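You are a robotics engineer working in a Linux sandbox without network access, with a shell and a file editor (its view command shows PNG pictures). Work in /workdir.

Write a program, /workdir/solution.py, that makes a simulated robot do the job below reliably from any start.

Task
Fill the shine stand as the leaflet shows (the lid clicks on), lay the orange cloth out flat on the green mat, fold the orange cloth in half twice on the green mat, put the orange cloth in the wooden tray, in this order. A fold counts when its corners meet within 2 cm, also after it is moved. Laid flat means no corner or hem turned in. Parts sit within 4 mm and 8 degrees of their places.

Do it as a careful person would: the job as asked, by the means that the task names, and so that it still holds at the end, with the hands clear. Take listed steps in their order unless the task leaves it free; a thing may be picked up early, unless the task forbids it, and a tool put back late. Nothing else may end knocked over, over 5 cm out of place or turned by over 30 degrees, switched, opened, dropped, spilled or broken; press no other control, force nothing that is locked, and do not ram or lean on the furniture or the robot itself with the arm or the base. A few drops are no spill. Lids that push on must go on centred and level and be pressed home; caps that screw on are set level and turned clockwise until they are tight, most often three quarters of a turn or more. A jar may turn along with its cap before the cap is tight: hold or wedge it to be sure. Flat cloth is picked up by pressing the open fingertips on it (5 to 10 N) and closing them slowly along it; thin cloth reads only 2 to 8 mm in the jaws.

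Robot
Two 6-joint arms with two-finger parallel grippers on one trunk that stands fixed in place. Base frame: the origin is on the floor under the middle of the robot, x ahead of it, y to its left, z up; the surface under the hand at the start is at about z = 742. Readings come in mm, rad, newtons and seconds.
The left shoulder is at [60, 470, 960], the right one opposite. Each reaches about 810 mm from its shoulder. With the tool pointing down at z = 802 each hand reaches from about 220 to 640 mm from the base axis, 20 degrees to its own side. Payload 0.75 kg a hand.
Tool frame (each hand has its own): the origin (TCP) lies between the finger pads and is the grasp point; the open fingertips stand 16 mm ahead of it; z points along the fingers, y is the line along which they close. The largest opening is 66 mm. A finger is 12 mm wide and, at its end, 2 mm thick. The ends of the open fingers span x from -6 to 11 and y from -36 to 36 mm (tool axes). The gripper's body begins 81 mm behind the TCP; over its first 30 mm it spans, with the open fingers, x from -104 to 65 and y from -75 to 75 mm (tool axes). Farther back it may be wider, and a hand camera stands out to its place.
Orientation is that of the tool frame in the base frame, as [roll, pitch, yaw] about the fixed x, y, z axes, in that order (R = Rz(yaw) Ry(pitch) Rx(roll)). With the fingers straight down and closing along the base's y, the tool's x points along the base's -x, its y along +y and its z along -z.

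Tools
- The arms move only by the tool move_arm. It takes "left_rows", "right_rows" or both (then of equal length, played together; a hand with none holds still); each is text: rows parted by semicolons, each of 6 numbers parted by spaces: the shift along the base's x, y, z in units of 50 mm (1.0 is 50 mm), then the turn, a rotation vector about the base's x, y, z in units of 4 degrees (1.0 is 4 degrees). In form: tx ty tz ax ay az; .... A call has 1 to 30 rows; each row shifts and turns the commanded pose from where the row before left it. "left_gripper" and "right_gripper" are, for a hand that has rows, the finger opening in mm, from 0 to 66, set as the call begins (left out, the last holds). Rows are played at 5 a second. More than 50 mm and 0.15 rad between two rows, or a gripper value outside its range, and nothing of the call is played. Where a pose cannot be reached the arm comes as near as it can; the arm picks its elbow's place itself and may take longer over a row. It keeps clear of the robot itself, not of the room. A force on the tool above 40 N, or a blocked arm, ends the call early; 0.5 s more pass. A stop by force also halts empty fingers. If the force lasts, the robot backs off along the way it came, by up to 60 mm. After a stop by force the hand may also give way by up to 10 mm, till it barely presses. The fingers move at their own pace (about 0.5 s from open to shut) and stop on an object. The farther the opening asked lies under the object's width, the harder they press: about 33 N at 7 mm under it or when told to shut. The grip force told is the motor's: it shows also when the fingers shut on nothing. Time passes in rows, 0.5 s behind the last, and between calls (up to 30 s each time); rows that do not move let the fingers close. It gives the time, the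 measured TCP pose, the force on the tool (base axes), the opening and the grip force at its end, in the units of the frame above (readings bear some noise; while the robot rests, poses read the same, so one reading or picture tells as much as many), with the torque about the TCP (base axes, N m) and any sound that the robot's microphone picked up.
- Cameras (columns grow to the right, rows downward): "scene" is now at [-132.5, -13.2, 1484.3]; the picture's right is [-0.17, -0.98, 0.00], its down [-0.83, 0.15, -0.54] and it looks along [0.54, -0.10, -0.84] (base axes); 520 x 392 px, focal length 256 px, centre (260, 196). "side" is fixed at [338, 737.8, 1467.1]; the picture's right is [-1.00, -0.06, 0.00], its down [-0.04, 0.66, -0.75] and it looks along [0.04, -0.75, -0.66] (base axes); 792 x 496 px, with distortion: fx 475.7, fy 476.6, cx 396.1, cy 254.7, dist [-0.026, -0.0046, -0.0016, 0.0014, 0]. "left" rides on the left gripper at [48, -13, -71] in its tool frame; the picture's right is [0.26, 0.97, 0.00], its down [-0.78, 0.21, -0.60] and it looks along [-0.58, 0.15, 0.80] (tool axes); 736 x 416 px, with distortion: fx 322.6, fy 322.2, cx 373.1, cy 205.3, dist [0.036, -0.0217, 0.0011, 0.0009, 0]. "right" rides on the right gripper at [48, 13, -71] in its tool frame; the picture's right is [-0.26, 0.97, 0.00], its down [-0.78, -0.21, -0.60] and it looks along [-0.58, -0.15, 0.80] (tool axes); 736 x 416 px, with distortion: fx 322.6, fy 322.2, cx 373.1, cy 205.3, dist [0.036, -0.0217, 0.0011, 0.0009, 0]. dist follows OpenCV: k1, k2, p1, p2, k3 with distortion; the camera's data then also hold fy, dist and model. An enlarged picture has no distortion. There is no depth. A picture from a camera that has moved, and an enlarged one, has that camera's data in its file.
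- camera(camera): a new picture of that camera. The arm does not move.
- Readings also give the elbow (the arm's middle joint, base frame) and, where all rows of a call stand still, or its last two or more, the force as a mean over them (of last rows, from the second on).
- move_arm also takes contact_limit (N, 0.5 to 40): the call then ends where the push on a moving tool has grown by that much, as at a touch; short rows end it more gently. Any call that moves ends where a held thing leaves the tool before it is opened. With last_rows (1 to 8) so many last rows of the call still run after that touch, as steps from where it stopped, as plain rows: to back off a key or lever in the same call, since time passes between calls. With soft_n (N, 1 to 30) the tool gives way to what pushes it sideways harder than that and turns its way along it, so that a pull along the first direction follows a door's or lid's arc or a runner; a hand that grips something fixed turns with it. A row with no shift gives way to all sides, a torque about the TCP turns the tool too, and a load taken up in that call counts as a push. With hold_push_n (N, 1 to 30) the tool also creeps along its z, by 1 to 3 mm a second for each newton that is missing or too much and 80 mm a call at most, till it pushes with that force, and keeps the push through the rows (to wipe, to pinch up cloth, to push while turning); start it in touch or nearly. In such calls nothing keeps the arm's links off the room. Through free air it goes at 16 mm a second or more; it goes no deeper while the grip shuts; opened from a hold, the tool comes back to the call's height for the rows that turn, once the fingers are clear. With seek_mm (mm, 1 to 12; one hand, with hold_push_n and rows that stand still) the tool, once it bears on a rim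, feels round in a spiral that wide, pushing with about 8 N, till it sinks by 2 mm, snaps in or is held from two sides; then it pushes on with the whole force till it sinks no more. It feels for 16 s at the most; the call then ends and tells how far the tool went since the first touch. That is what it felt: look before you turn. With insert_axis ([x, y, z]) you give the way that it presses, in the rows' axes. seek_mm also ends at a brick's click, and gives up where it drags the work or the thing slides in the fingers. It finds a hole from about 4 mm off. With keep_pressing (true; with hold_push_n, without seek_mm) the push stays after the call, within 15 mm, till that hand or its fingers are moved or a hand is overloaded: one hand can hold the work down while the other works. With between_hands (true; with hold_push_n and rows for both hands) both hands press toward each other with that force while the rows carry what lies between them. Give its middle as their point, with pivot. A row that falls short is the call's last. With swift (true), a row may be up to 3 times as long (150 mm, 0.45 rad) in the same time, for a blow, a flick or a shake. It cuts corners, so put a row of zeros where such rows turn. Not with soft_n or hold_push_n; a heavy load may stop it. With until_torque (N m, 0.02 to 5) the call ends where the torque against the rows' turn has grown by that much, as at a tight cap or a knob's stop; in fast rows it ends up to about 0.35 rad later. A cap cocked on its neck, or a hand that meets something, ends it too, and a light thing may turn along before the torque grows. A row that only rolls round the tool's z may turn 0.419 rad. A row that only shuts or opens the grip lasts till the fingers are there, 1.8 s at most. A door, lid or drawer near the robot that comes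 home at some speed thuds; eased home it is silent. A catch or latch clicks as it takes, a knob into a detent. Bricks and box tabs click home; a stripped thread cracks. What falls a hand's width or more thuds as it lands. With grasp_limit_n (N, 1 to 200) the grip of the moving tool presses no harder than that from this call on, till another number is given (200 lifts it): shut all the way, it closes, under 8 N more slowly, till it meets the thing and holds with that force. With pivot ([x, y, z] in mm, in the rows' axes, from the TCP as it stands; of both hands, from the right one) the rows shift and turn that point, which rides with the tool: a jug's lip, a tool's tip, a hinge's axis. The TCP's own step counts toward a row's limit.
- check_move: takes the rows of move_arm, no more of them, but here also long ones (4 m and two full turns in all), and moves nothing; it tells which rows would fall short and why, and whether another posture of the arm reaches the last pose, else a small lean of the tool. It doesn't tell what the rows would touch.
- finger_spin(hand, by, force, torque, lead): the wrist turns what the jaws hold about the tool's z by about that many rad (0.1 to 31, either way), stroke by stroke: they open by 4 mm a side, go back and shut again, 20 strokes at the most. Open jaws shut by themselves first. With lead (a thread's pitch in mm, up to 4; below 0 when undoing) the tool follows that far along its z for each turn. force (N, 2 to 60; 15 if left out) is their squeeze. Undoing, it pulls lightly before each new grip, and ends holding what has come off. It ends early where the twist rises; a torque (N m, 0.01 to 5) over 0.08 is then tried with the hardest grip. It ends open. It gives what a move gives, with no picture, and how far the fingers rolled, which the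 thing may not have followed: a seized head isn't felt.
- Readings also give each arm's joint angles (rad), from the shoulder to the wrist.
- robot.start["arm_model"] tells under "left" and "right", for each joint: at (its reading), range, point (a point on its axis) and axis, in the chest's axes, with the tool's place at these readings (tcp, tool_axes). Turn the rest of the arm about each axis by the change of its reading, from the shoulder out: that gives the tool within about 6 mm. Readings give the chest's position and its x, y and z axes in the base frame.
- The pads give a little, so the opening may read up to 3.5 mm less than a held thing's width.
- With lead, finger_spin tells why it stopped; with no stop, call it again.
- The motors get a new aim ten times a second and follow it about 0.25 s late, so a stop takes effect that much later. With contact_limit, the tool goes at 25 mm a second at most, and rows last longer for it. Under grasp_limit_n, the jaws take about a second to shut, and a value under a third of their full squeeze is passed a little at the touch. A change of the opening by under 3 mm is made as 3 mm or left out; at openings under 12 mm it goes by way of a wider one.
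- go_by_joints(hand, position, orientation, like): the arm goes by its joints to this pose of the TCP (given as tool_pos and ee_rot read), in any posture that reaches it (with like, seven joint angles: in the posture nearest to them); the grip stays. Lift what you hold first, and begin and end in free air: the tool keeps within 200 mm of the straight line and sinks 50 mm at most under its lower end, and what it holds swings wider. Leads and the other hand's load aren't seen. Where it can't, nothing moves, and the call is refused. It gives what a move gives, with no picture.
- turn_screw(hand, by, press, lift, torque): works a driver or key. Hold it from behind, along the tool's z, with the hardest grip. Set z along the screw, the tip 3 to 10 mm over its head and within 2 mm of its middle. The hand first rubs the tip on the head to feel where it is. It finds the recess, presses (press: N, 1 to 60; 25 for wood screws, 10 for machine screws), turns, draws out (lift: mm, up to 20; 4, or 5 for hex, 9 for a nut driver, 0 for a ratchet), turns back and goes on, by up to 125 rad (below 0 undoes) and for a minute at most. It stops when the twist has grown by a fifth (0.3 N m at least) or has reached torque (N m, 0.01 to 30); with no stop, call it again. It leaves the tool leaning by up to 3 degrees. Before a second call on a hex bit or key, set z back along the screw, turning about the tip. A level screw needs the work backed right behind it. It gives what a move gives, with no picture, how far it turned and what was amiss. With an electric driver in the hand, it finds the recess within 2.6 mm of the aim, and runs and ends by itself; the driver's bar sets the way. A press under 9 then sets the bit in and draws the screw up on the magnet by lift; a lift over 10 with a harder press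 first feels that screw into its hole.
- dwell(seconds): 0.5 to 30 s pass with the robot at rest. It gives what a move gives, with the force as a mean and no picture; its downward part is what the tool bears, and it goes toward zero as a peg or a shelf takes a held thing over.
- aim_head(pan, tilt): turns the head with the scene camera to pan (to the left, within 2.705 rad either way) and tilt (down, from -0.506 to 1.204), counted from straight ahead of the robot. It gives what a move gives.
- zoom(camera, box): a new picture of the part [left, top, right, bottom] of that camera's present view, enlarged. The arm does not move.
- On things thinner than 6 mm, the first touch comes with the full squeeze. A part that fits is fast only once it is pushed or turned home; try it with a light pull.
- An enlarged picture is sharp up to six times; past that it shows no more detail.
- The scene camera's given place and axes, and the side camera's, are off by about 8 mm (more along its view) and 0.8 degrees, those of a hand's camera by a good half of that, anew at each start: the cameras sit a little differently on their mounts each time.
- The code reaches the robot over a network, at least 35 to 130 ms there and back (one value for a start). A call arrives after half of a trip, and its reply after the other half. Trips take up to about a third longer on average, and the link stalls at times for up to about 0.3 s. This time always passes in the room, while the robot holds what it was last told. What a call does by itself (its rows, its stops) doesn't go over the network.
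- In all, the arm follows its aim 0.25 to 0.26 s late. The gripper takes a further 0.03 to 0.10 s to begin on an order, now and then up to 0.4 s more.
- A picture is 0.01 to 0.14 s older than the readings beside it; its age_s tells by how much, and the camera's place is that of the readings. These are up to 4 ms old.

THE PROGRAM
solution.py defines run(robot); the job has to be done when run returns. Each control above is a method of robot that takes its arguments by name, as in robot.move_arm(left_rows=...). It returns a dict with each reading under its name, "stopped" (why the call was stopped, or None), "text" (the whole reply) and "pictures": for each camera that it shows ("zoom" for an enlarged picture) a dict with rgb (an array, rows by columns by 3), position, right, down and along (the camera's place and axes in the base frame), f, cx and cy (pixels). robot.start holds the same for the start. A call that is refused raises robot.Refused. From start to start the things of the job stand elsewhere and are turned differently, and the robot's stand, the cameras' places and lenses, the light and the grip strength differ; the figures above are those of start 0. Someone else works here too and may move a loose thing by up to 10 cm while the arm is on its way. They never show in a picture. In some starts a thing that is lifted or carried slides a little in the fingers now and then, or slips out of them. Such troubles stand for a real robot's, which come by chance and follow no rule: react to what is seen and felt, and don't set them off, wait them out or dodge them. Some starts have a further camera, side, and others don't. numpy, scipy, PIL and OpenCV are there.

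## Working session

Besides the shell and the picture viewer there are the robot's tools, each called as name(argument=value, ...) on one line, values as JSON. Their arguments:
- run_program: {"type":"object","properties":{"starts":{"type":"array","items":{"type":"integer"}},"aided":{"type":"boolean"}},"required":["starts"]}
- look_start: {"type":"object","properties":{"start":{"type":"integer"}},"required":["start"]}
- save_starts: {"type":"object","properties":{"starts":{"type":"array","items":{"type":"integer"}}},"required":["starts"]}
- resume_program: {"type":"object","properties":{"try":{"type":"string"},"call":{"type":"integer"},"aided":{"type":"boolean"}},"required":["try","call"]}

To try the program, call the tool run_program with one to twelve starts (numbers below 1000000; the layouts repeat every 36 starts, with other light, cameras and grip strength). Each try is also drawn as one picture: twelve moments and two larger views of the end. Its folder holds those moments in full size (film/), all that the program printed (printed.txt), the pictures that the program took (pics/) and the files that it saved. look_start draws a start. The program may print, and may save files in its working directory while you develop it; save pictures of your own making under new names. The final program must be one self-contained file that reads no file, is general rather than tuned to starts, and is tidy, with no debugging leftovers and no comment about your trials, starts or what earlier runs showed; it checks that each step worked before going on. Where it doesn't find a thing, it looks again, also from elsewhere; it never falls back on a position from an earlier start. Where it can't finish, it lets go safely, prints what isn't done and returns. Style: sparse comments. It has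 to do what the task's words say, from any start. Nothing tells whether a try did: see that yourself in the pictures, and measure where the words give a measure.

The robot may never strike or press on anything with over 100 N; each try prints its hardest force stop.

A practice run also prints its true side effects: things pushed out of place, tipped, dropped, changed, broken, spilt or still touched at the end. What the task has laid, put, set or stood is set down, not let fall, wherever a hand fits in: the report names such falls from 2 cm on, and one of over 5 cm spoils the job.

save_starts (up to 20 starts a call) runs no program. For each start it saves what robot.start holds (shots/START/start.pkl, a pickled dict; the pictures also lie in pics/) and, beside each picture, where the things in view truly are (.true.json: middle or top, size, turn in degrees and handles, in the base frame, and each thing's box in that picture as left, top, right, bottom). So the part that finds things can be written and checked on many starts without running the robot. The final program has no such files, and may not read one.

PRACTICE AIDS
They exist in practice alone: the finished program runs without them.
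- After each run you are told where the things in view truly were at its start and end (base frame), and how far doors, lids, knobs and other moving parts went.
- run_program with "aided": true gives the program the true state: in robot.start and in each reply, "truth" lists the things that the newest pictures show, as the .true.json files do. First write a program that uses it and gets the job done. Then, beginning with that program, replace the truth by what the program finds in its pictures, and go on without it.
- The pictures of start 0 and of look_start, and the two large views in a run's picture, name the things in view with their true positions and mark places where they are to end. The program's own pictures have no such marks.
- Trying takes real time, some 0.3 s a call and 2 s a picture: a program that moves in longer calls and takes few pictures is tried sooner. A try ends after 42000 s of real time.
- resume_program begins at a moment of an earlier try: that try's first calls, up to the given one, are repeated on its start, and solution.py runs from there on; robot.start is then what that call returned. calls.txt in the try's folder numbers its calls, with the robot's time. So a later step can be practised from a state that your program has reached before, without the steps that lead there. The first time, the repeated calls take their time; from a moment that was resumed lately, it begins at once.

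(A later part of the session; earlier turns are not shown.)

```bash
cd /workdir && cat src/exp.py && echo ------------- && cat src/exp2.py && echo ------------- && cat solution.py && echo ---------- && cat src/devlib.py
```

```text
from devlib import *
from calib import *
from clothvis import *
from clear import *
rad=np.radians
def tip_pose(arm,tip,yaw,tilt=0.,roll=0.):
    sg=np.sign(np.cos(yaw-arm.outward(tip)))
    while True:
        R=rot_z(yaw)@rot_y(-tilt)@rot([roll,0,0])@TOOL_DOWN
        low=max((-R@[x,0,16])[2] for x in(-3,9))
        p=Pose(at_height(tip-R@FINGERTIP,tip[2]+low),R)
        if arm.reaches(p,18) or abs(tilt)>.9: return p
        tilt+=.03*sg
def air_pose(arm,tip,yaw,lean=0.):
    while True:
        R=arm.tool(tip,yaw,lean).R; p=Pose(tip-R@FINGERTIP,R)
        if arm.reaches(p,22) or lean>1.5: return p
        lean+=.03
def pinch(rig,g,opening,force=7,look=False,**k):
    rig.move({a:[g[a].shifted(UP*max(18,min(110,a.aim.p[2]-g[a].p[2]))),g[a].shifted(UP*16)] for a in g},grip=opening)
    rig.settle({a:g[a].shifted(UP*14) for a in g},2.5,2)
    rig.move({a:[g[a]] for a in g},step=5,free=False)
    rig.move({a:[g[a]] for a in g},rows=2,push=-UP*force); t=rig.reply['t']
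    if look: peek(rig,list(g.values())[0].p-UP*8,60)
    rig.move({a:[g[a]] for a in g},push=-UP*force,grip=0,**{'rows':2,'grasp_limit_n':30,**k}); st(rig,'closed %.1fs'%(rig.reply['t']-t),*g)
    if look: peek(rig,list(g.values())[0].p-UP*8,60)
def corner_spot(c,yaw,opening,m):
    u,v=towards(c.inward+np.pi/4),towards(c.inward-np.pi/4); cl=towards(yaw+np.pi/2)
    return c.p+sum(w*(m+opening/2*abs(cl@w)) for w in(u,v))
def flatten(rig,mat,o=40,m=-4,side=16,w=254,far=170,swing=False):
    L,R=rig.arms
    for k in range(3):
        s=see_cloth(rig,mat); ctruth(rig,'start')
        cs=sorted([c for c in s.corners if c.angle<2 and c.bluntness<5],key=lambda c:c.p[0])
        pairs=[(a,b) for a in cs for b in cs if 230<(b.index-a.index)%len(s.edge)<340]
        a,b=min(pairs,key=lambda p:p[0].p[0]+p[1].p[0]-(p[0].p[1]-p[1].p[1]))
        g={}
        for arm,c,sg in((L,a,1),(R,b,-1)):
            h=c.inward+sg*np.pi/4
            g[arm]=tip_pose(arm,c.p+towards(h)*(m+o/2)+towards(h-sg*np.pi/2)*side+UP*1.5,h+sg*np.pi/2)
        pinch(rig,g,o)
        ok=rig.move({a:[g[a].shifted(UP*40)] for a in g},step=15); st(rig,'lift')
        if ok and min(L.opening,R.opening)>1.2: break
        rig.move({a:[a.aim.shifted(UP*60)] for a in g},grip=36)
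        for a in g: rig.jump(a,a.home)
    y=np.clip(-135-mat.p[1],-55,55); hang=340-m-o; near=-208+m+o
    def pair(x,z,w=w): return {a:air_pose(a,mat.apply([x,y+s*w/2,z]),s*rad(90)) for a,s in((L,1),(R,-1))}
    def low(x): return {a:tip_pose(a,mat.apply([x,y+s*w/2,1.5]),s*rad(90)) for a,s in((L,1),(R,-1))}
    def route(*ps): return {a:[p[a] for p in ps] for a in rig.arms}
    rig.move(route(pair(-40,200),pair(20,hang+45),pair(far,hang+42)),step=30,rest=7)
    rig.move(route(pair(far,hang+25),pair(far-60,hang-30),pair(near+30,40),pair(near+5,12)),step=25)
    rig.move(route(low(near)),rows=2,free=False)
    rig.move(route(low(near)),push=-UP*3)
    rig.move(route(low(near-o/2-4)),grip=o+4,rows=2,push=-UP*3)
    rig.move(route(pair(near-o/2-4,100)),step=20); rig.park()
    s=see_cloth(rig,mat); ctruth(rig,'flat'); log([mat.local(c.p)[:2].round().tolist() for c in s.extremes()],s.area/102e3)
    return s


def fold(rig,mat,E,spots,length,xf,far_idx,o=40,m=-4,h=18,wide=26,brush=45,over=0,iron=0,z0=1.5):
    """E: pose of the held edge (x = fold direction); spots: arm -> (point on edge, yaw)"""
    ex=E.R[:,0]; d=o+m; r=length/2-d-6; H=r+7
    pinch(rig,{a:tip_pose(a,p+ex*(m+o/2)+UP*z0,y) for a,(p,y) in spots.items()},o)
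    mid=np.mean([p for p,_ in spots.values()],0)
    def route(*xz): return {a:[air_pose(a,p+unit(mid-p)*2+ex*x+UP*z,y) for x,z in xz] for a,(p,y) in spots.items()}
    xh=xf-(length-d)+.43*H
    rig.move(route((16,30),((16+xh)/2,H*.7),(xh,H)),step=20); st(rig,'pulled'); ctruth2(rig,mid,'pulled')
    rig.move(route((xf-d-r,H)),step=20); rig.head_view(mid+ex*120,230); c=ctruth(rig,'apex')
    xe=np.mean([(mat.apply(c[k])-mid)@ex for k in far_idx]); log('far',xf,xe); xe+=over-d
    rig.move(route((xe-.6*r,.8*H),(xe-.3*r,.56*H),(xe-.09*r,.3*H),(xe,h)),step=15); st(rig,'over'); rig.head_view(mid+ex*120,200); ctruth(rig,'over')
    rig.move(route((xe,h)),grip=wide,rows=1)
    rig.move(route((xe+brush,h)),step=10)
    if iron:
        ctruth2(rig,mid,'brushed'); rig.robot.dwell(seconds=5); ctruth2(rig,mid,'5s')
        g={a:[tip_pose(a,p+ex*(xe+d-8+wide/2)+UP*iron,y)] for a,(p,y) in spots.items()}
        rig.move(g,step=5,free=False); rig.move(g,rows=5,push=-UP*5); ctruth2(rig,mid,'iron')
    rig.move({a:[a.aim.shifted(UP*80)] for a in spots},step=20); rig.park()
def ctruth2(rig,p,tag): peek(rig,p+UP*50,220); return ctruth(rig,tag)
def fold1(rig,mat,s,**k):
    L,R=rig.arms; nl,nr,fr,fl=s.extremes(); E=Pose((nl.p+nr.p)/2,rot_z(heading(nl.p-nr.p)-np.pi/2)); ey=E.R[:,1]
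    xf=max(mat.p[0]-200,300)+168-E.p[0]
    fold(rig,mat,E,{L:(nl.p-ey*16,E.yaw+rad(90)),R:(nr.p+ey*16,E.yaw-rad(90))},350,xf,(0,1),**k)
    s=see_cloth(rig,mat,E.apply([xf-85,0,0]),200); ctruth(rig,'fold1')
    return s
def fold2(rig,mat,s,near=26,**k):
    L,R=rig.arms; nl,nr,fr,fl=s.extremes(); box,size=s.box(); log(size,box.yaw*57); ex=box.R[:,0]
    E=Pose((nl.p+fl.p)/2,rot_z(box.yaw-np.pi/2))
    def on_edge(x):
        q=box.local(s.edge); q=q[(abs(q[:,0]-x)<5)&(q[:,1]>0)]; return at_height(box.apply([x,q[:,1].max(),0]),MAT_Z)
    fold(rig,mat,E,{L:(on_edge(box.local(nl.p)[0]+near),box.yaw+rad(180)),R:(on_edge(box.local(fl.p)[0]-22),box.yaw)},290,150,(1,2),z0=2.5,**k)
    s=see_cloth(rig,mat,E.apply([75,0,0]),150); ctruth(rig,'fold2')
    return s
def tray(rig,mat,s,o3=44,yaw=0,ins=20,z=38,**_):
    R=rig.right; box,size=s.box(); T=Pose(mat.apply([-30,-350,3]),mat.R); c=s.extremes()[2].p
    cl=towards(box.yaw+rad(90+yaw))
    a=c+cl*(o3/2-4)-box.R[:,0]*ins
    pinch(rig,{R:tip_pose(R,a+UP*3,box.yaw+rad(yaw))},o3)
    r=[a+UP*15,at_height(T.apply([20,190,0]),MAT_Z+20),T.apply([20,140,z]),T.apply([25,30,z]),T.apply([50,-30,z-10]),T.apply([80,-58,12])]
    r=[air_pose(R,p,T.yaw+rad(yaw+y)) for p,y in zip(r,(0,-30,-30,-30,-20,-10))]
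    rig.move({R:r[:3]},step=20); st(rig,'mid',R); ctruth2(rig,R.aim.p-UP*60+[0,70,0],'rim')
    rig.move({R:r[3:4]},step=20); ctruth2(rig,R.aim.p-UP*60+[0,70,0],'in')
    rig.move({R:r[4:]},step=20)
    rig.move({R:[R.aim]},grip=40,rows=2)
    rig.move({R:[R.aim.shifted(UP*70)]},step=20); rig.move({R:[R.tool([200,-650,1000],-.5)]})
    rig.head_view(T.p,170); ctruth(rig,'tray')
-------------
from exp import *
def spread(c):
    d=c[:,None]-c[None]; return 'xy %.0f 3d %.0f'%(norm(d[...,:2]).max(),norm(d).max())
def edge_at(s,F,sign):
    q=F.local(s.edge); q=q[(abs(q[:,0])<12)&(q[:,1]*sign>0)]; return np.median(q[:,1])
def hand(arm,tip,yaw,tilt,air):
    if not air: return tip_pose(arm,tip,yaw,tilt)
    lean=0
    while True:
        out=arm.outward(tip); R=rot_z(out)@rot_y(-lean)@rot_z(yaw-out)@rot_y(-tilt)@TOOL_DOWN; p=Pose(tip-R@FINGERTIP,R)
        if arm.reaches(p,22) or lean>1.5: return p
        lean+=.03
def midfold(rig,mat,s,F,G,half,o=38,side=(16,16),tilt=0.,z0=1.5,force=7,tag='',arms=None,extra=28):
    """F: midline frame (y along it); G: where the spine ends; the cloth trails toward G's +x"""
    A,B=arms or rig.arms
    ya,yb=edge_at(s,F,1)-side[0],edge_at(s,F,-1)+side[1]; F=F@Pose([0,(ya+yb)/2,0]); w=ya-yb; log('span',w)
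    def pair(P,x,z,air=True,w=w-3): return {a:hand(a,P.apply([x,sg*w/2,z]),P.yaw+sg*rad(90),-tilt,air) for a,sg in((A,1),(B,-1))}
    def route(*ps): return {a:[p[a] for p in ps] for a in rig.arms}
    rig.move(route(pair(F,0,130,w=max(w,300)),pair(F,0,60,w=w)),grip=o)
    pinch(rig,pair(F,0,z0,False,w),o,force,look=True)
    hang=half-o/2
    rig.move(route(pair(F,0,40)),step=15); st(rig,'lift')
    rig.move(route(pair(F,0,hang+extra),pair(G,hang+10,hang+extra)),step=20,rest=5); st(rig,'hang'); ctruth2(rig,G.apply([hang+10,0,30]),tag+'hang')
    rig.move(route(pair(G,hang+10,hang+15),pair(G,hang-25,hang-18),pair(G,30,40),pair(G,5,12+z0)),step=20)
    rig.move(route(pair(G,0,2*z0+2,False)),rows=2,free=False)
    rig.move(route(pair(G,-o/2-2,2*z0+2,False)),grip=o+8,rows=2,free=False)
    rig.move(route(pair(G,-o/2-2,70),pair(G,-o/2,140,w=300)),step=20); rig.park()
    s=see_cloth(rig,mat,G.apply([half/2-o/2,0,0]),190); c=ctruth(rig,tag); log(spread(c)); return s
def mid1(rig,mat,s,**k):
    nl,nr,fr,fl=[c.p for c in s.extremes()]; a,b=(nl+fl)/2,(nr+fr)/2
    F=Pose((a+b)/2,rot_z(heading(a-b)-np.pi/2)); G=Pose([max(mat.p[0]-165,330),F.p[1],MAT_Z],mat.R)
    return midfold(rig,mat,s,F,G,175,tag='fold1',**k)
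def mid2(rig,mat,s,**k):
    nl,nr,fr,fl=[c.p for c in s.extremes()]; a,b=(nl+nr)/2,(fl+fr)/2
    F=Pose((a+b)/2,rot_z(heading(a-b)-np.pi/2)); G=Pose([F.p[0],-200,MAT_Z],rot_z(mat.yaw+np.pi/2))
    return midfold(rig,mat,s,F,G,145,tag='fold2',z0=2.5,tilt=rad(12),**k)
-------------
import sys; sys.path.insert(0,'/workdir/src')
from exp2 import *
def run(robot):
    rig,mat=begin(robot); n=start_no()
    s=flatten(rig,mat); checkpoint(rig,mat,'flat')
    s=mid1(rig,mat,s,o={1:38,2:38,3:30,4:50}[n]); checkpoint(rig,mat,'fold1')
    s=mid2(rig,mat,s,**{1:dict(o=38),2:dict(o=38,force=14),3:dict(o=38,side=(10,8)),4:dict(o=56,force=10)}[n]); checkpoint(rig,mat,'fold2')
----------
import os,pickle,time,sys
from core import *
np.set_printoptions(precision=1,suppress=True,linewidth=190)
class Proxy:
    "records every call, for offline work"
    def __init__(s,robot): s._r=robot; s.start=robot.start; s.Refused=robot.Refused; s.calls=[]; s.truth={t['name']:t for t in robot.start.get('truth',[])}
    def __getattr__(s,n):
        f=getattr(s._r,n)
        def g(**k):
            try: r=f(**k)
            except s.Refused as e: log('REFUSED',len(s.calls),n,e); raise
            s.calls.append((n,k,r))
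            if r.get('pictures'): s.truth.update({t['name']:t for t in r.get('truth',[])})
            if r['stopped']: log('STOPPED',len(s.calls),r['stopped'])
            if not r.get('pictures'):
                for l in r['text'].split('\n'):
                    if not l.startswith(('t:','left_','right_','left joints','right joints','chest','head pan','stops so far')) and l.strip() and l!=r['stopped']: log('TEXT',len(s.calls),l[:200])
            return r
        return g
_f=None
def log(*a,**k):
    global _f
    if _f is None: _f=open('log.txt','w')
    print(*a,file=_f,flush=True,**k)
def save_state(rig,name,**extra):
    r=rig.robot; rig.robot=None
    pickle.dump((rig,extra),open(name+'.pkl','wb')); rig.robot=r; log('state',name,'at call',len(r.calls))
def load_state(robot,path):
    rig,extra=pickle.load(open(path,'rb')); rig.robot=robot; rig.snaps=0; return rig,extra
def cloth_truth(rig,mat,tag=''):
    v=rig.head_view(mat.p-[25,0,0],310); t=rig.robot.truth['orange cloth']; c=np.array(t['own_corners'])
    log(tag,len(rig.robot.calls),'cloth',(c-at_height(mat.p,0)).astype(int).tolist(),t['lies_open'],t['top_z'],'sides',norm(c-np.roll(c,-1,0)))
    return c
def peek(rig,p,r=150):
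    if 'side' not in SIDE: return
    v=SIDE['side']; c=v.project(p); h=r*v.scale(p)*np.array([1,.63])
    rig.robot.zoom(camera='side',box=[float(x) for x in np.r_[c-h,c+h]])
SIDE={}
def side_init(rig):
    try: SIDE['side']=View(rig.robot.camera(camera='side')['pictures']['side'])
    except Exception as e: log('no side',e)
S6=[1,1,1,57,57,57]
def st(rig,tag,*arms):
    log(tag,len(rig.robot.calls),*['%s %.1f %.1f %.1f F%d %d %d o%.1f'%(a.side[0],*a.aim.twist_to(a.pose)[:3],*a.force.round(),a.opening) for a in arms or rig.arms])
def begin(robot):
    from calib import find_mat,calibrate_hands
    robot=Proxy(robot); rig=Rig(robot); path='/workdir/cache/%d.pkl'%start_no()
    if os.path.exists(path):
        old,ex=pickle.load(open(path,'rb')); mat,tm=ex['mat'],ex['true_mat']; rig.head=old.head
        for a,b in zip(rig.arms,old.arms): a.calibration=b.calibration; a.lead=b.lead
        for arm in rig.arms: rig.jump(arm,arm.home)
        rig.take(robot.aim_head(pan=-0.06,tilt=0.88)); rig.take(robot.dwell(seconds=.5))
        from calib import fit_grid
        rig.head=rig.head.placed(fit_grid(rig.head_view(mat.p-[25,0,0],310),mat,(8,4,2))[0].pose)
    else:
        for arm in rig.arms: rig.jump(arm,arm.home)
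        mat=find_mat(rig); tm=np.array(robot.truth['green mat']['top'])
        calibrate_hands(rig,mat); rig.park(); save_state(rig,'cal',mat=mat,true_mat=tm)
    side_init(rig); TM.append(tm)
    return rig,mat
TM=[]
def resume(robot,path):
    rig,ex=load_state(Proxy(robot),'/workdir/runs/'+path+'.pkl'); TM.append(ex['true_mat']); side_init(rig); return rig,ex['mat']
def checkpoint(rig,mat,name): save_state(rig,name,mat=mat,true_mat=TM[0])
def start_no(): return int(os.getcwd().split('start')[-1].split('_')[0])
def ctruth(rig,tag=''):
    t=rig.robot.truth.get('orange cloth')
    if not t or not TM: return
    c=np.array(t['own_corners'])-TM[0]
    log(tag,len(rig.robot.calls),'TRUE',c.astype(int).tolist(),t['lies_open'],t['top_z'],'sides',norm(c-np.roll(c,-1,0)))
    return c
NAMES={'wax tin':'small wax tin','tin lid':'blue tin lid','bottle':'white lotion bottle','dauber':'dauber','brush':'red shine brush'}
def ptruth(rig,mat,kind,pose):
    t=rig.robot.truth.get(NAMES[kind.name])
    if not t or not TM: return ''
    return 'TRUE %.1f %.1f %.1f t%d'%(*(mat.apply(np.array(t['centre'])-TM[0])-pose.apply([0,0,kind.height/2])),t['tilt'])
KEPT=[]
def keep(name,*a):
    KEPT.append(name); pickle.dump(a,open('k%02d %s.pkl'%(len(KEPT),name),'wb'))
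```

```bash
cd /workdir && cat src/calib.py && echo ------------- && cat src/clear.py && echo ------------- && cat src/clothvis.py
```

```text
from core import *
from devlib import *

# ---------------------------------------------------------------- calibration on the mat

MAT_HALF, GRID_PITCH, GRID_HALF = 220.0, 20.0, 200.0
# Outline of the fully open finger on the tool's +y side: tip, inner edge, outer edge.
FINGER_EDGES = [((7.5, 32.95, 16.28), (0.8, 32.88, 16.19), 6),
                ((-3.0, 33.32, 12.3), (-23.95, 39.18, -45.4), 14),
                ((13.51, 66.91, -28.37), (10.1, 36.56, 9.4), 14)]


def misfit(view, points, pixels, normals):
    return ((view.project(points) - pixels) * normals).sum(1)


def match_grid(view, mat, reach):
    """Finds the mat's printed lines within reach mm of where the view expects them."""
    lines = np.arange(-GRID_HALF, GRID_HALF + 1, GRID_PITCH)
    a, b = (v.ravel() for v in np.meshgrid(lines, np.r_[lines[:-1] + 6, lines[:-1] + 14]))
    points = mat.apply(np.r_[np.c_[a, b, 0 * a], np.c_[b, a, 0 * a]])
    tangents = np.repeat([mat.R[:, 1], mat.R[:, 0]], len(a), 0)
    pixels, normals = view.across(points, tangents)
    scale = np.abs(misfit(view, points + np.cross(tangents, UP), pixels, normals))
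    green = cv2.morphologyEx((greenness(view.rgb) > 0.12).astype(np.uint8), cv2.MORPH_CLOSE, disc(2))
    light = np.log(view.rgb[..., :2].sum(2, dtype=np.float32) + 10)
    ridges = (blur(light, 0.8) - blur(light, 2.2)) * cv2.erode(green, disc(3))
    offsets = np.arange(-30, 30.1, 0.5)
    scores = profiles(ridges, pixels, normals, offsets, (-3, -1.5, 0, 1.5, 3))
    scores[np.abs(offsets) > np.maximum(scale * reach, 1.6)[:, None]] = 0
    shift, height = peaks(scores, offsets)
    keep = (height > 0.015) & (scale > 0.4) & view.inside(pixels, 4) & (view.pose.local(points)[:, 2] > 20)
    return points[keep], (pixels + shift[:, None] * normals)[keep], normals[keep]


def fit_grid(view, mat, reaches):
    """The view moved to where the grid puts it, and the matches; None where they disagree."""
    for reach in reaches:
        found = match_grid(view, mat, reach)
        if len(found[0]) < 50:
            return None
        fit = solve(lambda x: np.r_[misfit(view.moved(x), *found), 0.02 * x / POSE_SCALE], np.zeros(6),
                    POSE_SCALE, loss="cauchy", f_scale=max(0.4, reach / 3))
        view = view.moved(fit.x)
    close = np.abs(misfit(view, *found)) < 0.8
    return (view, [column[close] for column in found]) if close.mean() > 0.75 else None


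def green_square(view):
    mask = largest_blob(cv2.morphologyEx((greenness(view.rgb) > 0.17).astype(np.uint8), cv2.MORPH_CLOSE, disc(2)))
    if not mask.any():
        return None
    centre, size, angle = cv2.minAreaRect(view.on_level(outline(mask), MAT_Z)[:, :2].astype(np.float32))
    if np.abs(np.array(size) / (2 * MAT_HALF) - 1).max() > 0.12:
        return None
    return Pose(at_height(centre, MAT_Z), rot_z(wrap(np.radians(angle), np.pi / 2)))


def find_mat(rig):
    """Finds the mat and corrects the head camera's pose on it."""
    for pan, tilt in ((-0.06, 0.88), (-0.15, 0.8), (0.1, 0.95), (-0.4, 0.88), (0.4, 0.88)):
        rig.take(rig.robot.aim_head(pan=pan, tilt=tilt))
        rig.take(rig.robot.dwell(seconds=0.5))
        rig.head = View(rig.robot.camera(camera="scene")["pictures"]["scene"])
        rough = green_square(rig.head)
        if rough is None:
            continue
        view = rig.head_view(rough.p - [25, 0, 0], 310)
        mat = green_square(view) or rough
        points, tangents = rectangle(np.zeros(3), MAT_HALF - 0.5, MAT_HALF - 0.5, 40)
        points, tangents = mat.apply(points), tangents @ mat.R.T
        for reach in (20, 5):
            pixels, normals = view.across(points, tangents)
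            offsets = np.arange(-reach, reach + 0.1, 0.5)
            slopes = -np.gradient(profiles(greenness(view.rgb), pixels, normals, offsets), axis=1)
            shift, height = peaks(slopes, offsets)
            keep = (height > 0.015) & view.inside(pixels, 3)
            found = points[keep], (pixels + shift[:, None] * normals)[keep], normals[keep]
            view = view.moved(solve(lambda x: np.r_[misfit(view.moved(x), *found), 0.02 * x / POSE_SCALE],
                                    np.zeros(6), POSE_SCALE, loss="cauchy").x)
        fit = fit_grid(view, mat, (5, 2))
        if fit:
            rig.head = rig.head.placed(fit[0].pose)
            return mat
    raise Trouble("the green mat was not found")


def align_by_colour(arm, shots, fingers, head, mat):
    """A rough calibration, under which the hand sees green where the head camera does."""
    patches = []
    for q, view in shots:
        small = cv2.resize(view.rgb, None, fx=0.125, fy=0.125, interpolation=cv2.INTER_AREA)
        coloured = np.ptp(small, axis=2) > 0.2 * small.max(2) + 6
        rows, columns = np.nonzero(cv2.erode(coloured.astype(np.uint8), np.ones((3, 3))))
        if len(rows):
            pixels = np.c_[columns, rows] * 8 + 3.5
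            spots = mat.local(view.placed(arm.camera(q, arm.calibration)).on_level(pixels, MAT_Z))
            near = (np.abs(spots[:, :2]) < MAT_HALF + np.array([40, 110])).all(1)
            patches.append((q, view.rays(pixels)[near] @ view.pose.R, greenness(small)[rows, columns][near]))

    def residuals(x):
        parts = [3 * x / CALIBRATION_SPREAD, misfit(shots[0][1].placed(arm.mount(x)), *fingers) / 2]
        for q, rays, seen in patches:
            if len(seen) > 50:
                camera = arm.camera(q, x)
                error = sample(reference, head.project(meet_level(camera.p, rays @ camera.R.T, MAT_Z))) - seen
                parts.append((error - np.median(error)) / 0.1)
        return np.concatenate(parts)

    for width in (24, 10, 4):
        reference = blur(greenness(head.rgb), width * head.scale(mat.p))
        arm.calibration = solve(residuals, arm.calibration, CALIBRATION_SPREAD, max_nfev=12).x


def finger_edges(opening):
    points, tangents = join(segment(*edge) for edge in FINGER_EDGES)
    points = points + [0, opening / 2 - 33, 0]
    return np.r_[points, points * [1, -1, 1]], np.r_[tangents, tangents * [-1, 1, -1]]


def finger_mask(view, opening):
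    """The part of a hand's picture that its fingers cover; the view is given in the tool's frame."""
    mask = np.zeros(view.rgb.shape[:2], np.uint8)
    for side in (1, -1):
        tip, inner, outer = view.project((np.array([edge[:2] for edge in FINGER_EDGES]) + [0, opening / 2 - 33, 0])
                                         * [1, side, 1])
        tip = tip + 0.2 * (tip - tip[::-1])
        wedge = [outer[1] + 9 * (outer[0] - outer[1]), *tip, inner[0] + 9 * (inner[1] - inner[0])]
        cv2.fillPoly(mask, [np.int32(wedge)], 1)
    return cv2.dilate(mask, disc(5))


def hand_view(rig, arm):
    view = View(rig.robot.camera(camera=arm.side)["pictures"][arm.side]).placed(arm.mount(arm.calibration))
    view.hidden = finger_mask(view, arm.opening)
    return view.placed(arm.camera(arm.joints, arm.calibration))


def fit_fingers(arm, views):
    """Places the camera on its mount by the outline of the fingers, which are dark in all views."""
    brightness = blur(np.percentile([view.rgb.max(2) for view in views], 70, axis=0), 0.7)
    dark, light = np.percentile(brightness, [20, 70])
    points, tangents = finger_edges(arm.opening)
    for reach, ceiling in ((45, 0.4), (12, 0.6), (3, 2)):
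        pixels, normals = views[0].placed(arm.mount(arm.calibration)).across(points, tangents)
        offsets = np.arange(-reach, reach + 0.1, 0.5)
        levels = np.minimum((profiles(brightness, pixels, normals, offsets) - dark) / (light - dark), ceiling)
        shift, height = peaks(np.gradient(levels, axis=1), offsets)
        keep = (height > 0.025) & views[0].inside(pixels, 3)
        found = points[keep], (pixels + shift[:, None] * normals)[keep], normals[keep]
        arm.calibration = solve(lambda x: np.r_[misfit(views[0].placed(arm.mount(x)), *found), x / CALIBRATION_SPREAD],
                                arm.calibration, CALIBRATION_SPREAD / 10).x
    return found


def fit_arm(arm, shots, head, mat):
    """Fits the arm's calibration to its (joints, view) shots; tells whether they bear it out."""
    lens = shots[0][1]

    def errors(x):
        return [misfit(lens.placed(arm.camera(q, x)), *found) for q, found in grids]

    def residuals(x):
        return np.concatenate([error * 8 / np.sqrt(len(error)) for error in errors(x)]
                              + [x / CALIBRATION_SPREAD * 0.5, misfit(lens.placed(arm.mount(x)), *fingers)])

    arm.calibration = np.zeros(15)
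    fingers = fit_fingers(arm, [view for _, view in shots])
    align_by_colour(arm, shots, fingers, head, mat)
    for reaches in ((9, 5, 2, 1), (3, 1)):
        fits = [(q, fit_grid(view.placed(arm.camera(q, arm.calibration)), mat, reaches)) for q, view in shots]
        grids = [(q, fit[1]) for q, fit in fits if fit]
        start = arm.calibration
        while len(grids) >= 3:
            arm.calibration = solve(residuals, start, CALIBRATION_SPREAD / 10).x
            misfits = [np.median(np.abs(error)) for error in errors(arm.calibration)]
            if max(misfits) < 0.9:
                break
            del grids[np.argmax(misfits)]
    log(arm.side, len(shots), len(grids), np.round([np.median(np.abs(e)) for e in errors(arm.calibration)], 2).tolist(), (arm.calibration / CALIBRATION_SPREAD).round(1).tolist(), len(fingers[0]), np.median(np.abs(misfit(lens.placed(arm.mount(arm.calibration)), *fingers))).round(2))  # DEV
    return len(grids) >= 5 and len(fingers[0]) > 45 and np.abs(arm.calibration / CALIBRATION_SPREAD).max() < 5


def calibrate_hands(rig, mat):
    """Learns where each hand and its camera truly are from pictures of the mat's grid."""
    # Place from the mat's middle, turn and lean in degrees.
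    stations = {rig.left: [(-150, 240, 170, -50, 0), (-60, 230, 150, -95, 10), (50, 260, 160, -140, 10),
                           (20, 330, 190, -90, 0), (-190, 330, 180, -70, 15), (-200, 170, 150, 0, -5),
                           (-170, 150, 150, -50, 25), (-100, 200, 190, -70, 5), (-20, 240, 170, -110, 15),
                           (-180, 220, 170, -30, 10), (-40, 200, 140, -150, 10), (-120, 260, 150, -80, -10)],
                rig.right: [(-150, -160, 170, 30, 0), (-20, -190, 130, 90, 0), (100, -160, 140, 130, 20),
                            (-110, -60, 150, 70, 25), (-200, -20, 150, -20, 0), (-200, -170, 130, -10, 15),
                            (-170, -220, 110, 50, -5), (-100, -220, 190, 60, 5), (20, -210, 170, 100, 15),
                            (-180, -140, 170, 20, 10), (-40, -200, 140, 150, 10), (-120, -260, 150, 80, -10)]}
    shots = {arm: [] for arm in rig.arms}
    pending = list(rig.arms)
    for index in range(len(stations[rig.left])):
        rig.move({arm: [arm.easy_tool(mat.p + stations[arm][index][:3], *np.radians(stations[arm][index][3:]))]
                  for arm in pending}, grip=66, rest=3)
        for arm in pending:
            shots[arm].append((arm.joints, hand_view(rig, arm)))
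        if index in (6, 9, 11):
            pending = [arm for arm in pending if not fit_arm(arm, shots[arm], rig.head, mat)]
        if not pending:
            return
    raise Trouble("the %s hand could not be calibrated" % pending[0].side)
-------------
from core import *

# ---------------------------------------------------------------- clearance

class Solid:
    """An upright box with rounded upright edges, from the table to top; a cylinder if half is zero."""

    def __init__(self, pose, half, radius, top):
        self.pose, self.half, self.radius, self.top = pose, np.array(half, float), radius, top

    def distance(self, points):
        side = box_distance(self.pose.local(points), self.half, self.radius)
        above = points[:, 2] - self.top
        return np.where((side > 0) & (above > 0), np.hypot(side, above), np.maximum(side, above))


def post(point, radius, top):
    return Solid(Pose(point), (0, 0), radius, top)


def block(low, high, pitch=14.0):
    axes = [np.linspace(a, b, int(np.ceil(abs(b - a) / pitch)) + 1) for a, b in zip(low, high)]
    return np.stack(np.meshgrid(*axes), -1).reshape(-1, 3)


HAND_BODY = [block((-38, -76, -112), (32, 76, -78)), block((-110, -24, -160), (-38, 24, -81)),
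             block((30, -30, -90), (64, 30, -56)), block((-40, -38, -230), (36, 38, -112), 24)]


def hand_pieces(opening):
    """The hand as convex clouds of points in the tool's frame."""
    finger = np.concatenate([block((-5 - 0.32 * back, opening / 2, 16 - back),
                                   (10 + 0.28 * back, opening / 2 + min(2.5 + 0.57 * back, 42), 16 - back), 7)
                             for back in (0, 4, 9, 16, 25, 36, 49, 64, 80)])
    return [finger, finger * [1, -1, 1]] + HAND_BODY


def hand_points(opening):
    return np.concatenate(hand_pieces(opening))


def hide_arm(view, arm):
    """Marks what the arm covers in a picture from the head."""
    shoulder, elbow, wrist = (block(point - 35, point + 35, 70) + arm.calibration[12:]
                              for point in arm.chain(arm.joints + arm.calibration[:6])[1][1:4])
    links = [np.r_[shoulder, elbow], np.r_[elbow, wrist]]
    for points in links + [arm.pose.apply(piece) for piece in hand_pieces(arm.opening)]:
        cv2.fillConvexPoly(view.hidden, cv2.convexHull(np.int32(np.clip(view.project(points), -9999, 9999))), 1)


def clearance(pose, solids, points):
    points = pose.apply(points)
    return min([solid.distance(points).min() for solid in solids], default=999.0)
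-------------
from core import *
from calib import *

# ---------------------------------------------------------------- seeing the cloth

CLOTH_SIDE = 300.0


def chroma(rgb):
    logs = np.log(blur(rgb, 0.8) + 8)
    return logs[..., :2] - logs[..., 1:]


def cloth_mask(view, mat):
    """Orange on the mat, and where it goes on past the mat's edge."""
    pixels = np.stack(np.meshgrid(*map(np.arange, view.size)), -1)
    beyond = np.abs(mat.local(view.on_level(pixels, MAT_Z))[..., :2]).max(-1) - MAT_HALF
    tint = chroma(view.rgb)
    red, light = tint[..., 0], blur(view.rgb[..., 0], 0.8)
    sure = cv2.erode(largest_blob((beyond < -4) & (red > 0.2) & (tint[..., 1] > 0.25)), disc(3)) > 0
    if sure.sum() < 200:
        return None
    cloth, bright = np.median(red[sure]), np.median(light[sure])
    rim = (beyond > 4) & (beyond < 14) & (light > 0.4 * bright)
    wood = np.percentile(red[rim], 40) if rim.any() else 0.4 * cloth
    green = (beyond < -4) & (red < -0.2)
    dull = np.median(light[green]) if green.any() else 0.3 * bright
    on_mat = (beyond < -1.5) & (red > 0.08) & ((light > (bright + dull) / 2) | (red > 0.6 * cloth))
    off_mat = (beyond < 90) & (red > 0.3 * wood + 0.7 * cloth) & (light > 0.75 * bright)
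    mask = cv2.morphologyEx((on_mat | off_mat).astype(np.uint8), cv2.MORPH_OPEN, disc(1))
    labels = cv2.connectedComponents(mask)[1]
    return ndimage.binary_fill_holes(labels == np.bincount(labels[sure & (mask > 0)]).argmax())


def even_outline(view, mask, z):
    """The mask's outline at height z, anticlockwise, a point to the millimetre."""
    points = view.on_level(ndimage.gaussian_filter1d(outline(mask), 0.8, axis=0, mode="wrap"), z)
    if cv2.contourArea(points[:, :2].astype(np.float32), True) < 0:
        points = points[::-1]
    points = np.r_[points, points[:1]]
    run = np.r_[0, np.cumsum(norm(np.diff(points, axis=0)))]
    return np.stack([np.interp(np.arange(0, run[-1]), run, column) for column in points.T], -1)


class Corner:
    """A corner of an outline, from straight lines fitted to either side of it."""

    def __init__(self, edge, index, span=32):
        self.index = index
        lines = []
        for side in (-1, 1):
            points = edge[(index + side * np.arange(6, span)) % len(edge), :2]
            direction = np.linalg.svd(points - points.mean(0))[2][0]
            lines.append((points.mean(0), direction * np.sign(direction @ (points[-1] - points[0]))))
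        (a, u), (b, v) = lines
        self.angle = np.arccos(np.clip(u @ v, -1, 1))
        self.inward = heading(u + v)
        meet = a + u * np.linalg.lstsq(np.c_[u, -v], b - a, rcond=None)[0][0]
        self.p = at_height(meet if norm(meet - edge[index, :2]) < 7 else edge[index], MAT_Z)
        self.bluntness = norm(meet - edge[index, :2])


class ClothShape:
    def __init__(self, view, mask, z=MAT_Z + 2):
        self.view, self.mask = view, mask
        self.edge = edge = even_outline(view, mask, z)
        flat = edge[:, :2].astype(np.float32)
        self.area = cv2.contourArea(flat)
        moments = cv2.moments(flat)
        self.centre = np.array([moments["m10"] / moments["m00"], moments["m01"] / moments["m00"], MAT_Z])
        before, after = unit(edge - np.roll(edge, 16, 0)), unit(np.roll(edge, -16, 0) - edge)
        turn = np.arctan2(np.cross(before, after)[:, 2], (before * after).sum(1))
        sharp = (turn == ndimage.maximum_filter1d(turn, 31, mode="wrap")) & (turn > 0.8)
        self.corners = [Corner(edge, index) for index in np.flatnonzero(sharp)]

    def box(self):
        """The smallest box round the cloth: its pose, turned least from the base's axes, and its sides."""
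        centre, size, angle = cv2.minAreaRect(self.edge[:, :2].astype(np.float32))
        yaw = wrap(np.radians(angle), np.pi / 2)
        swapped = abs(np.sin(np.radians(angle) - yaw)) > 0.5
        return Pose(at_height(centre, MAT_Z), rot_z(yaw)), np.array(size[::-1] if swapped else size)

    def extremes(self):
        """The outermost corners: near left, near right, far right, far left."""
        local = self.box()[0].local(self.edge)[:, :2]
        return [Corner(self.edge, (local @ way).argmax()) for way in ((-1, 1), (-1, -1), (1, -1), (1, 1))]


def see_cloth(rig, mat, point=None, radius=330):
    for _ in range(2):
        view = rig.head_view(mat.p - [25, 0, 0] if point is None else point, radius)
        mask = cloth_mask(view, mat)
        if mask is not None:
            return ClothShape(view, mask)
        point, radius = None, 450
    raise Trouble("the cloth was not found on the mat")
```

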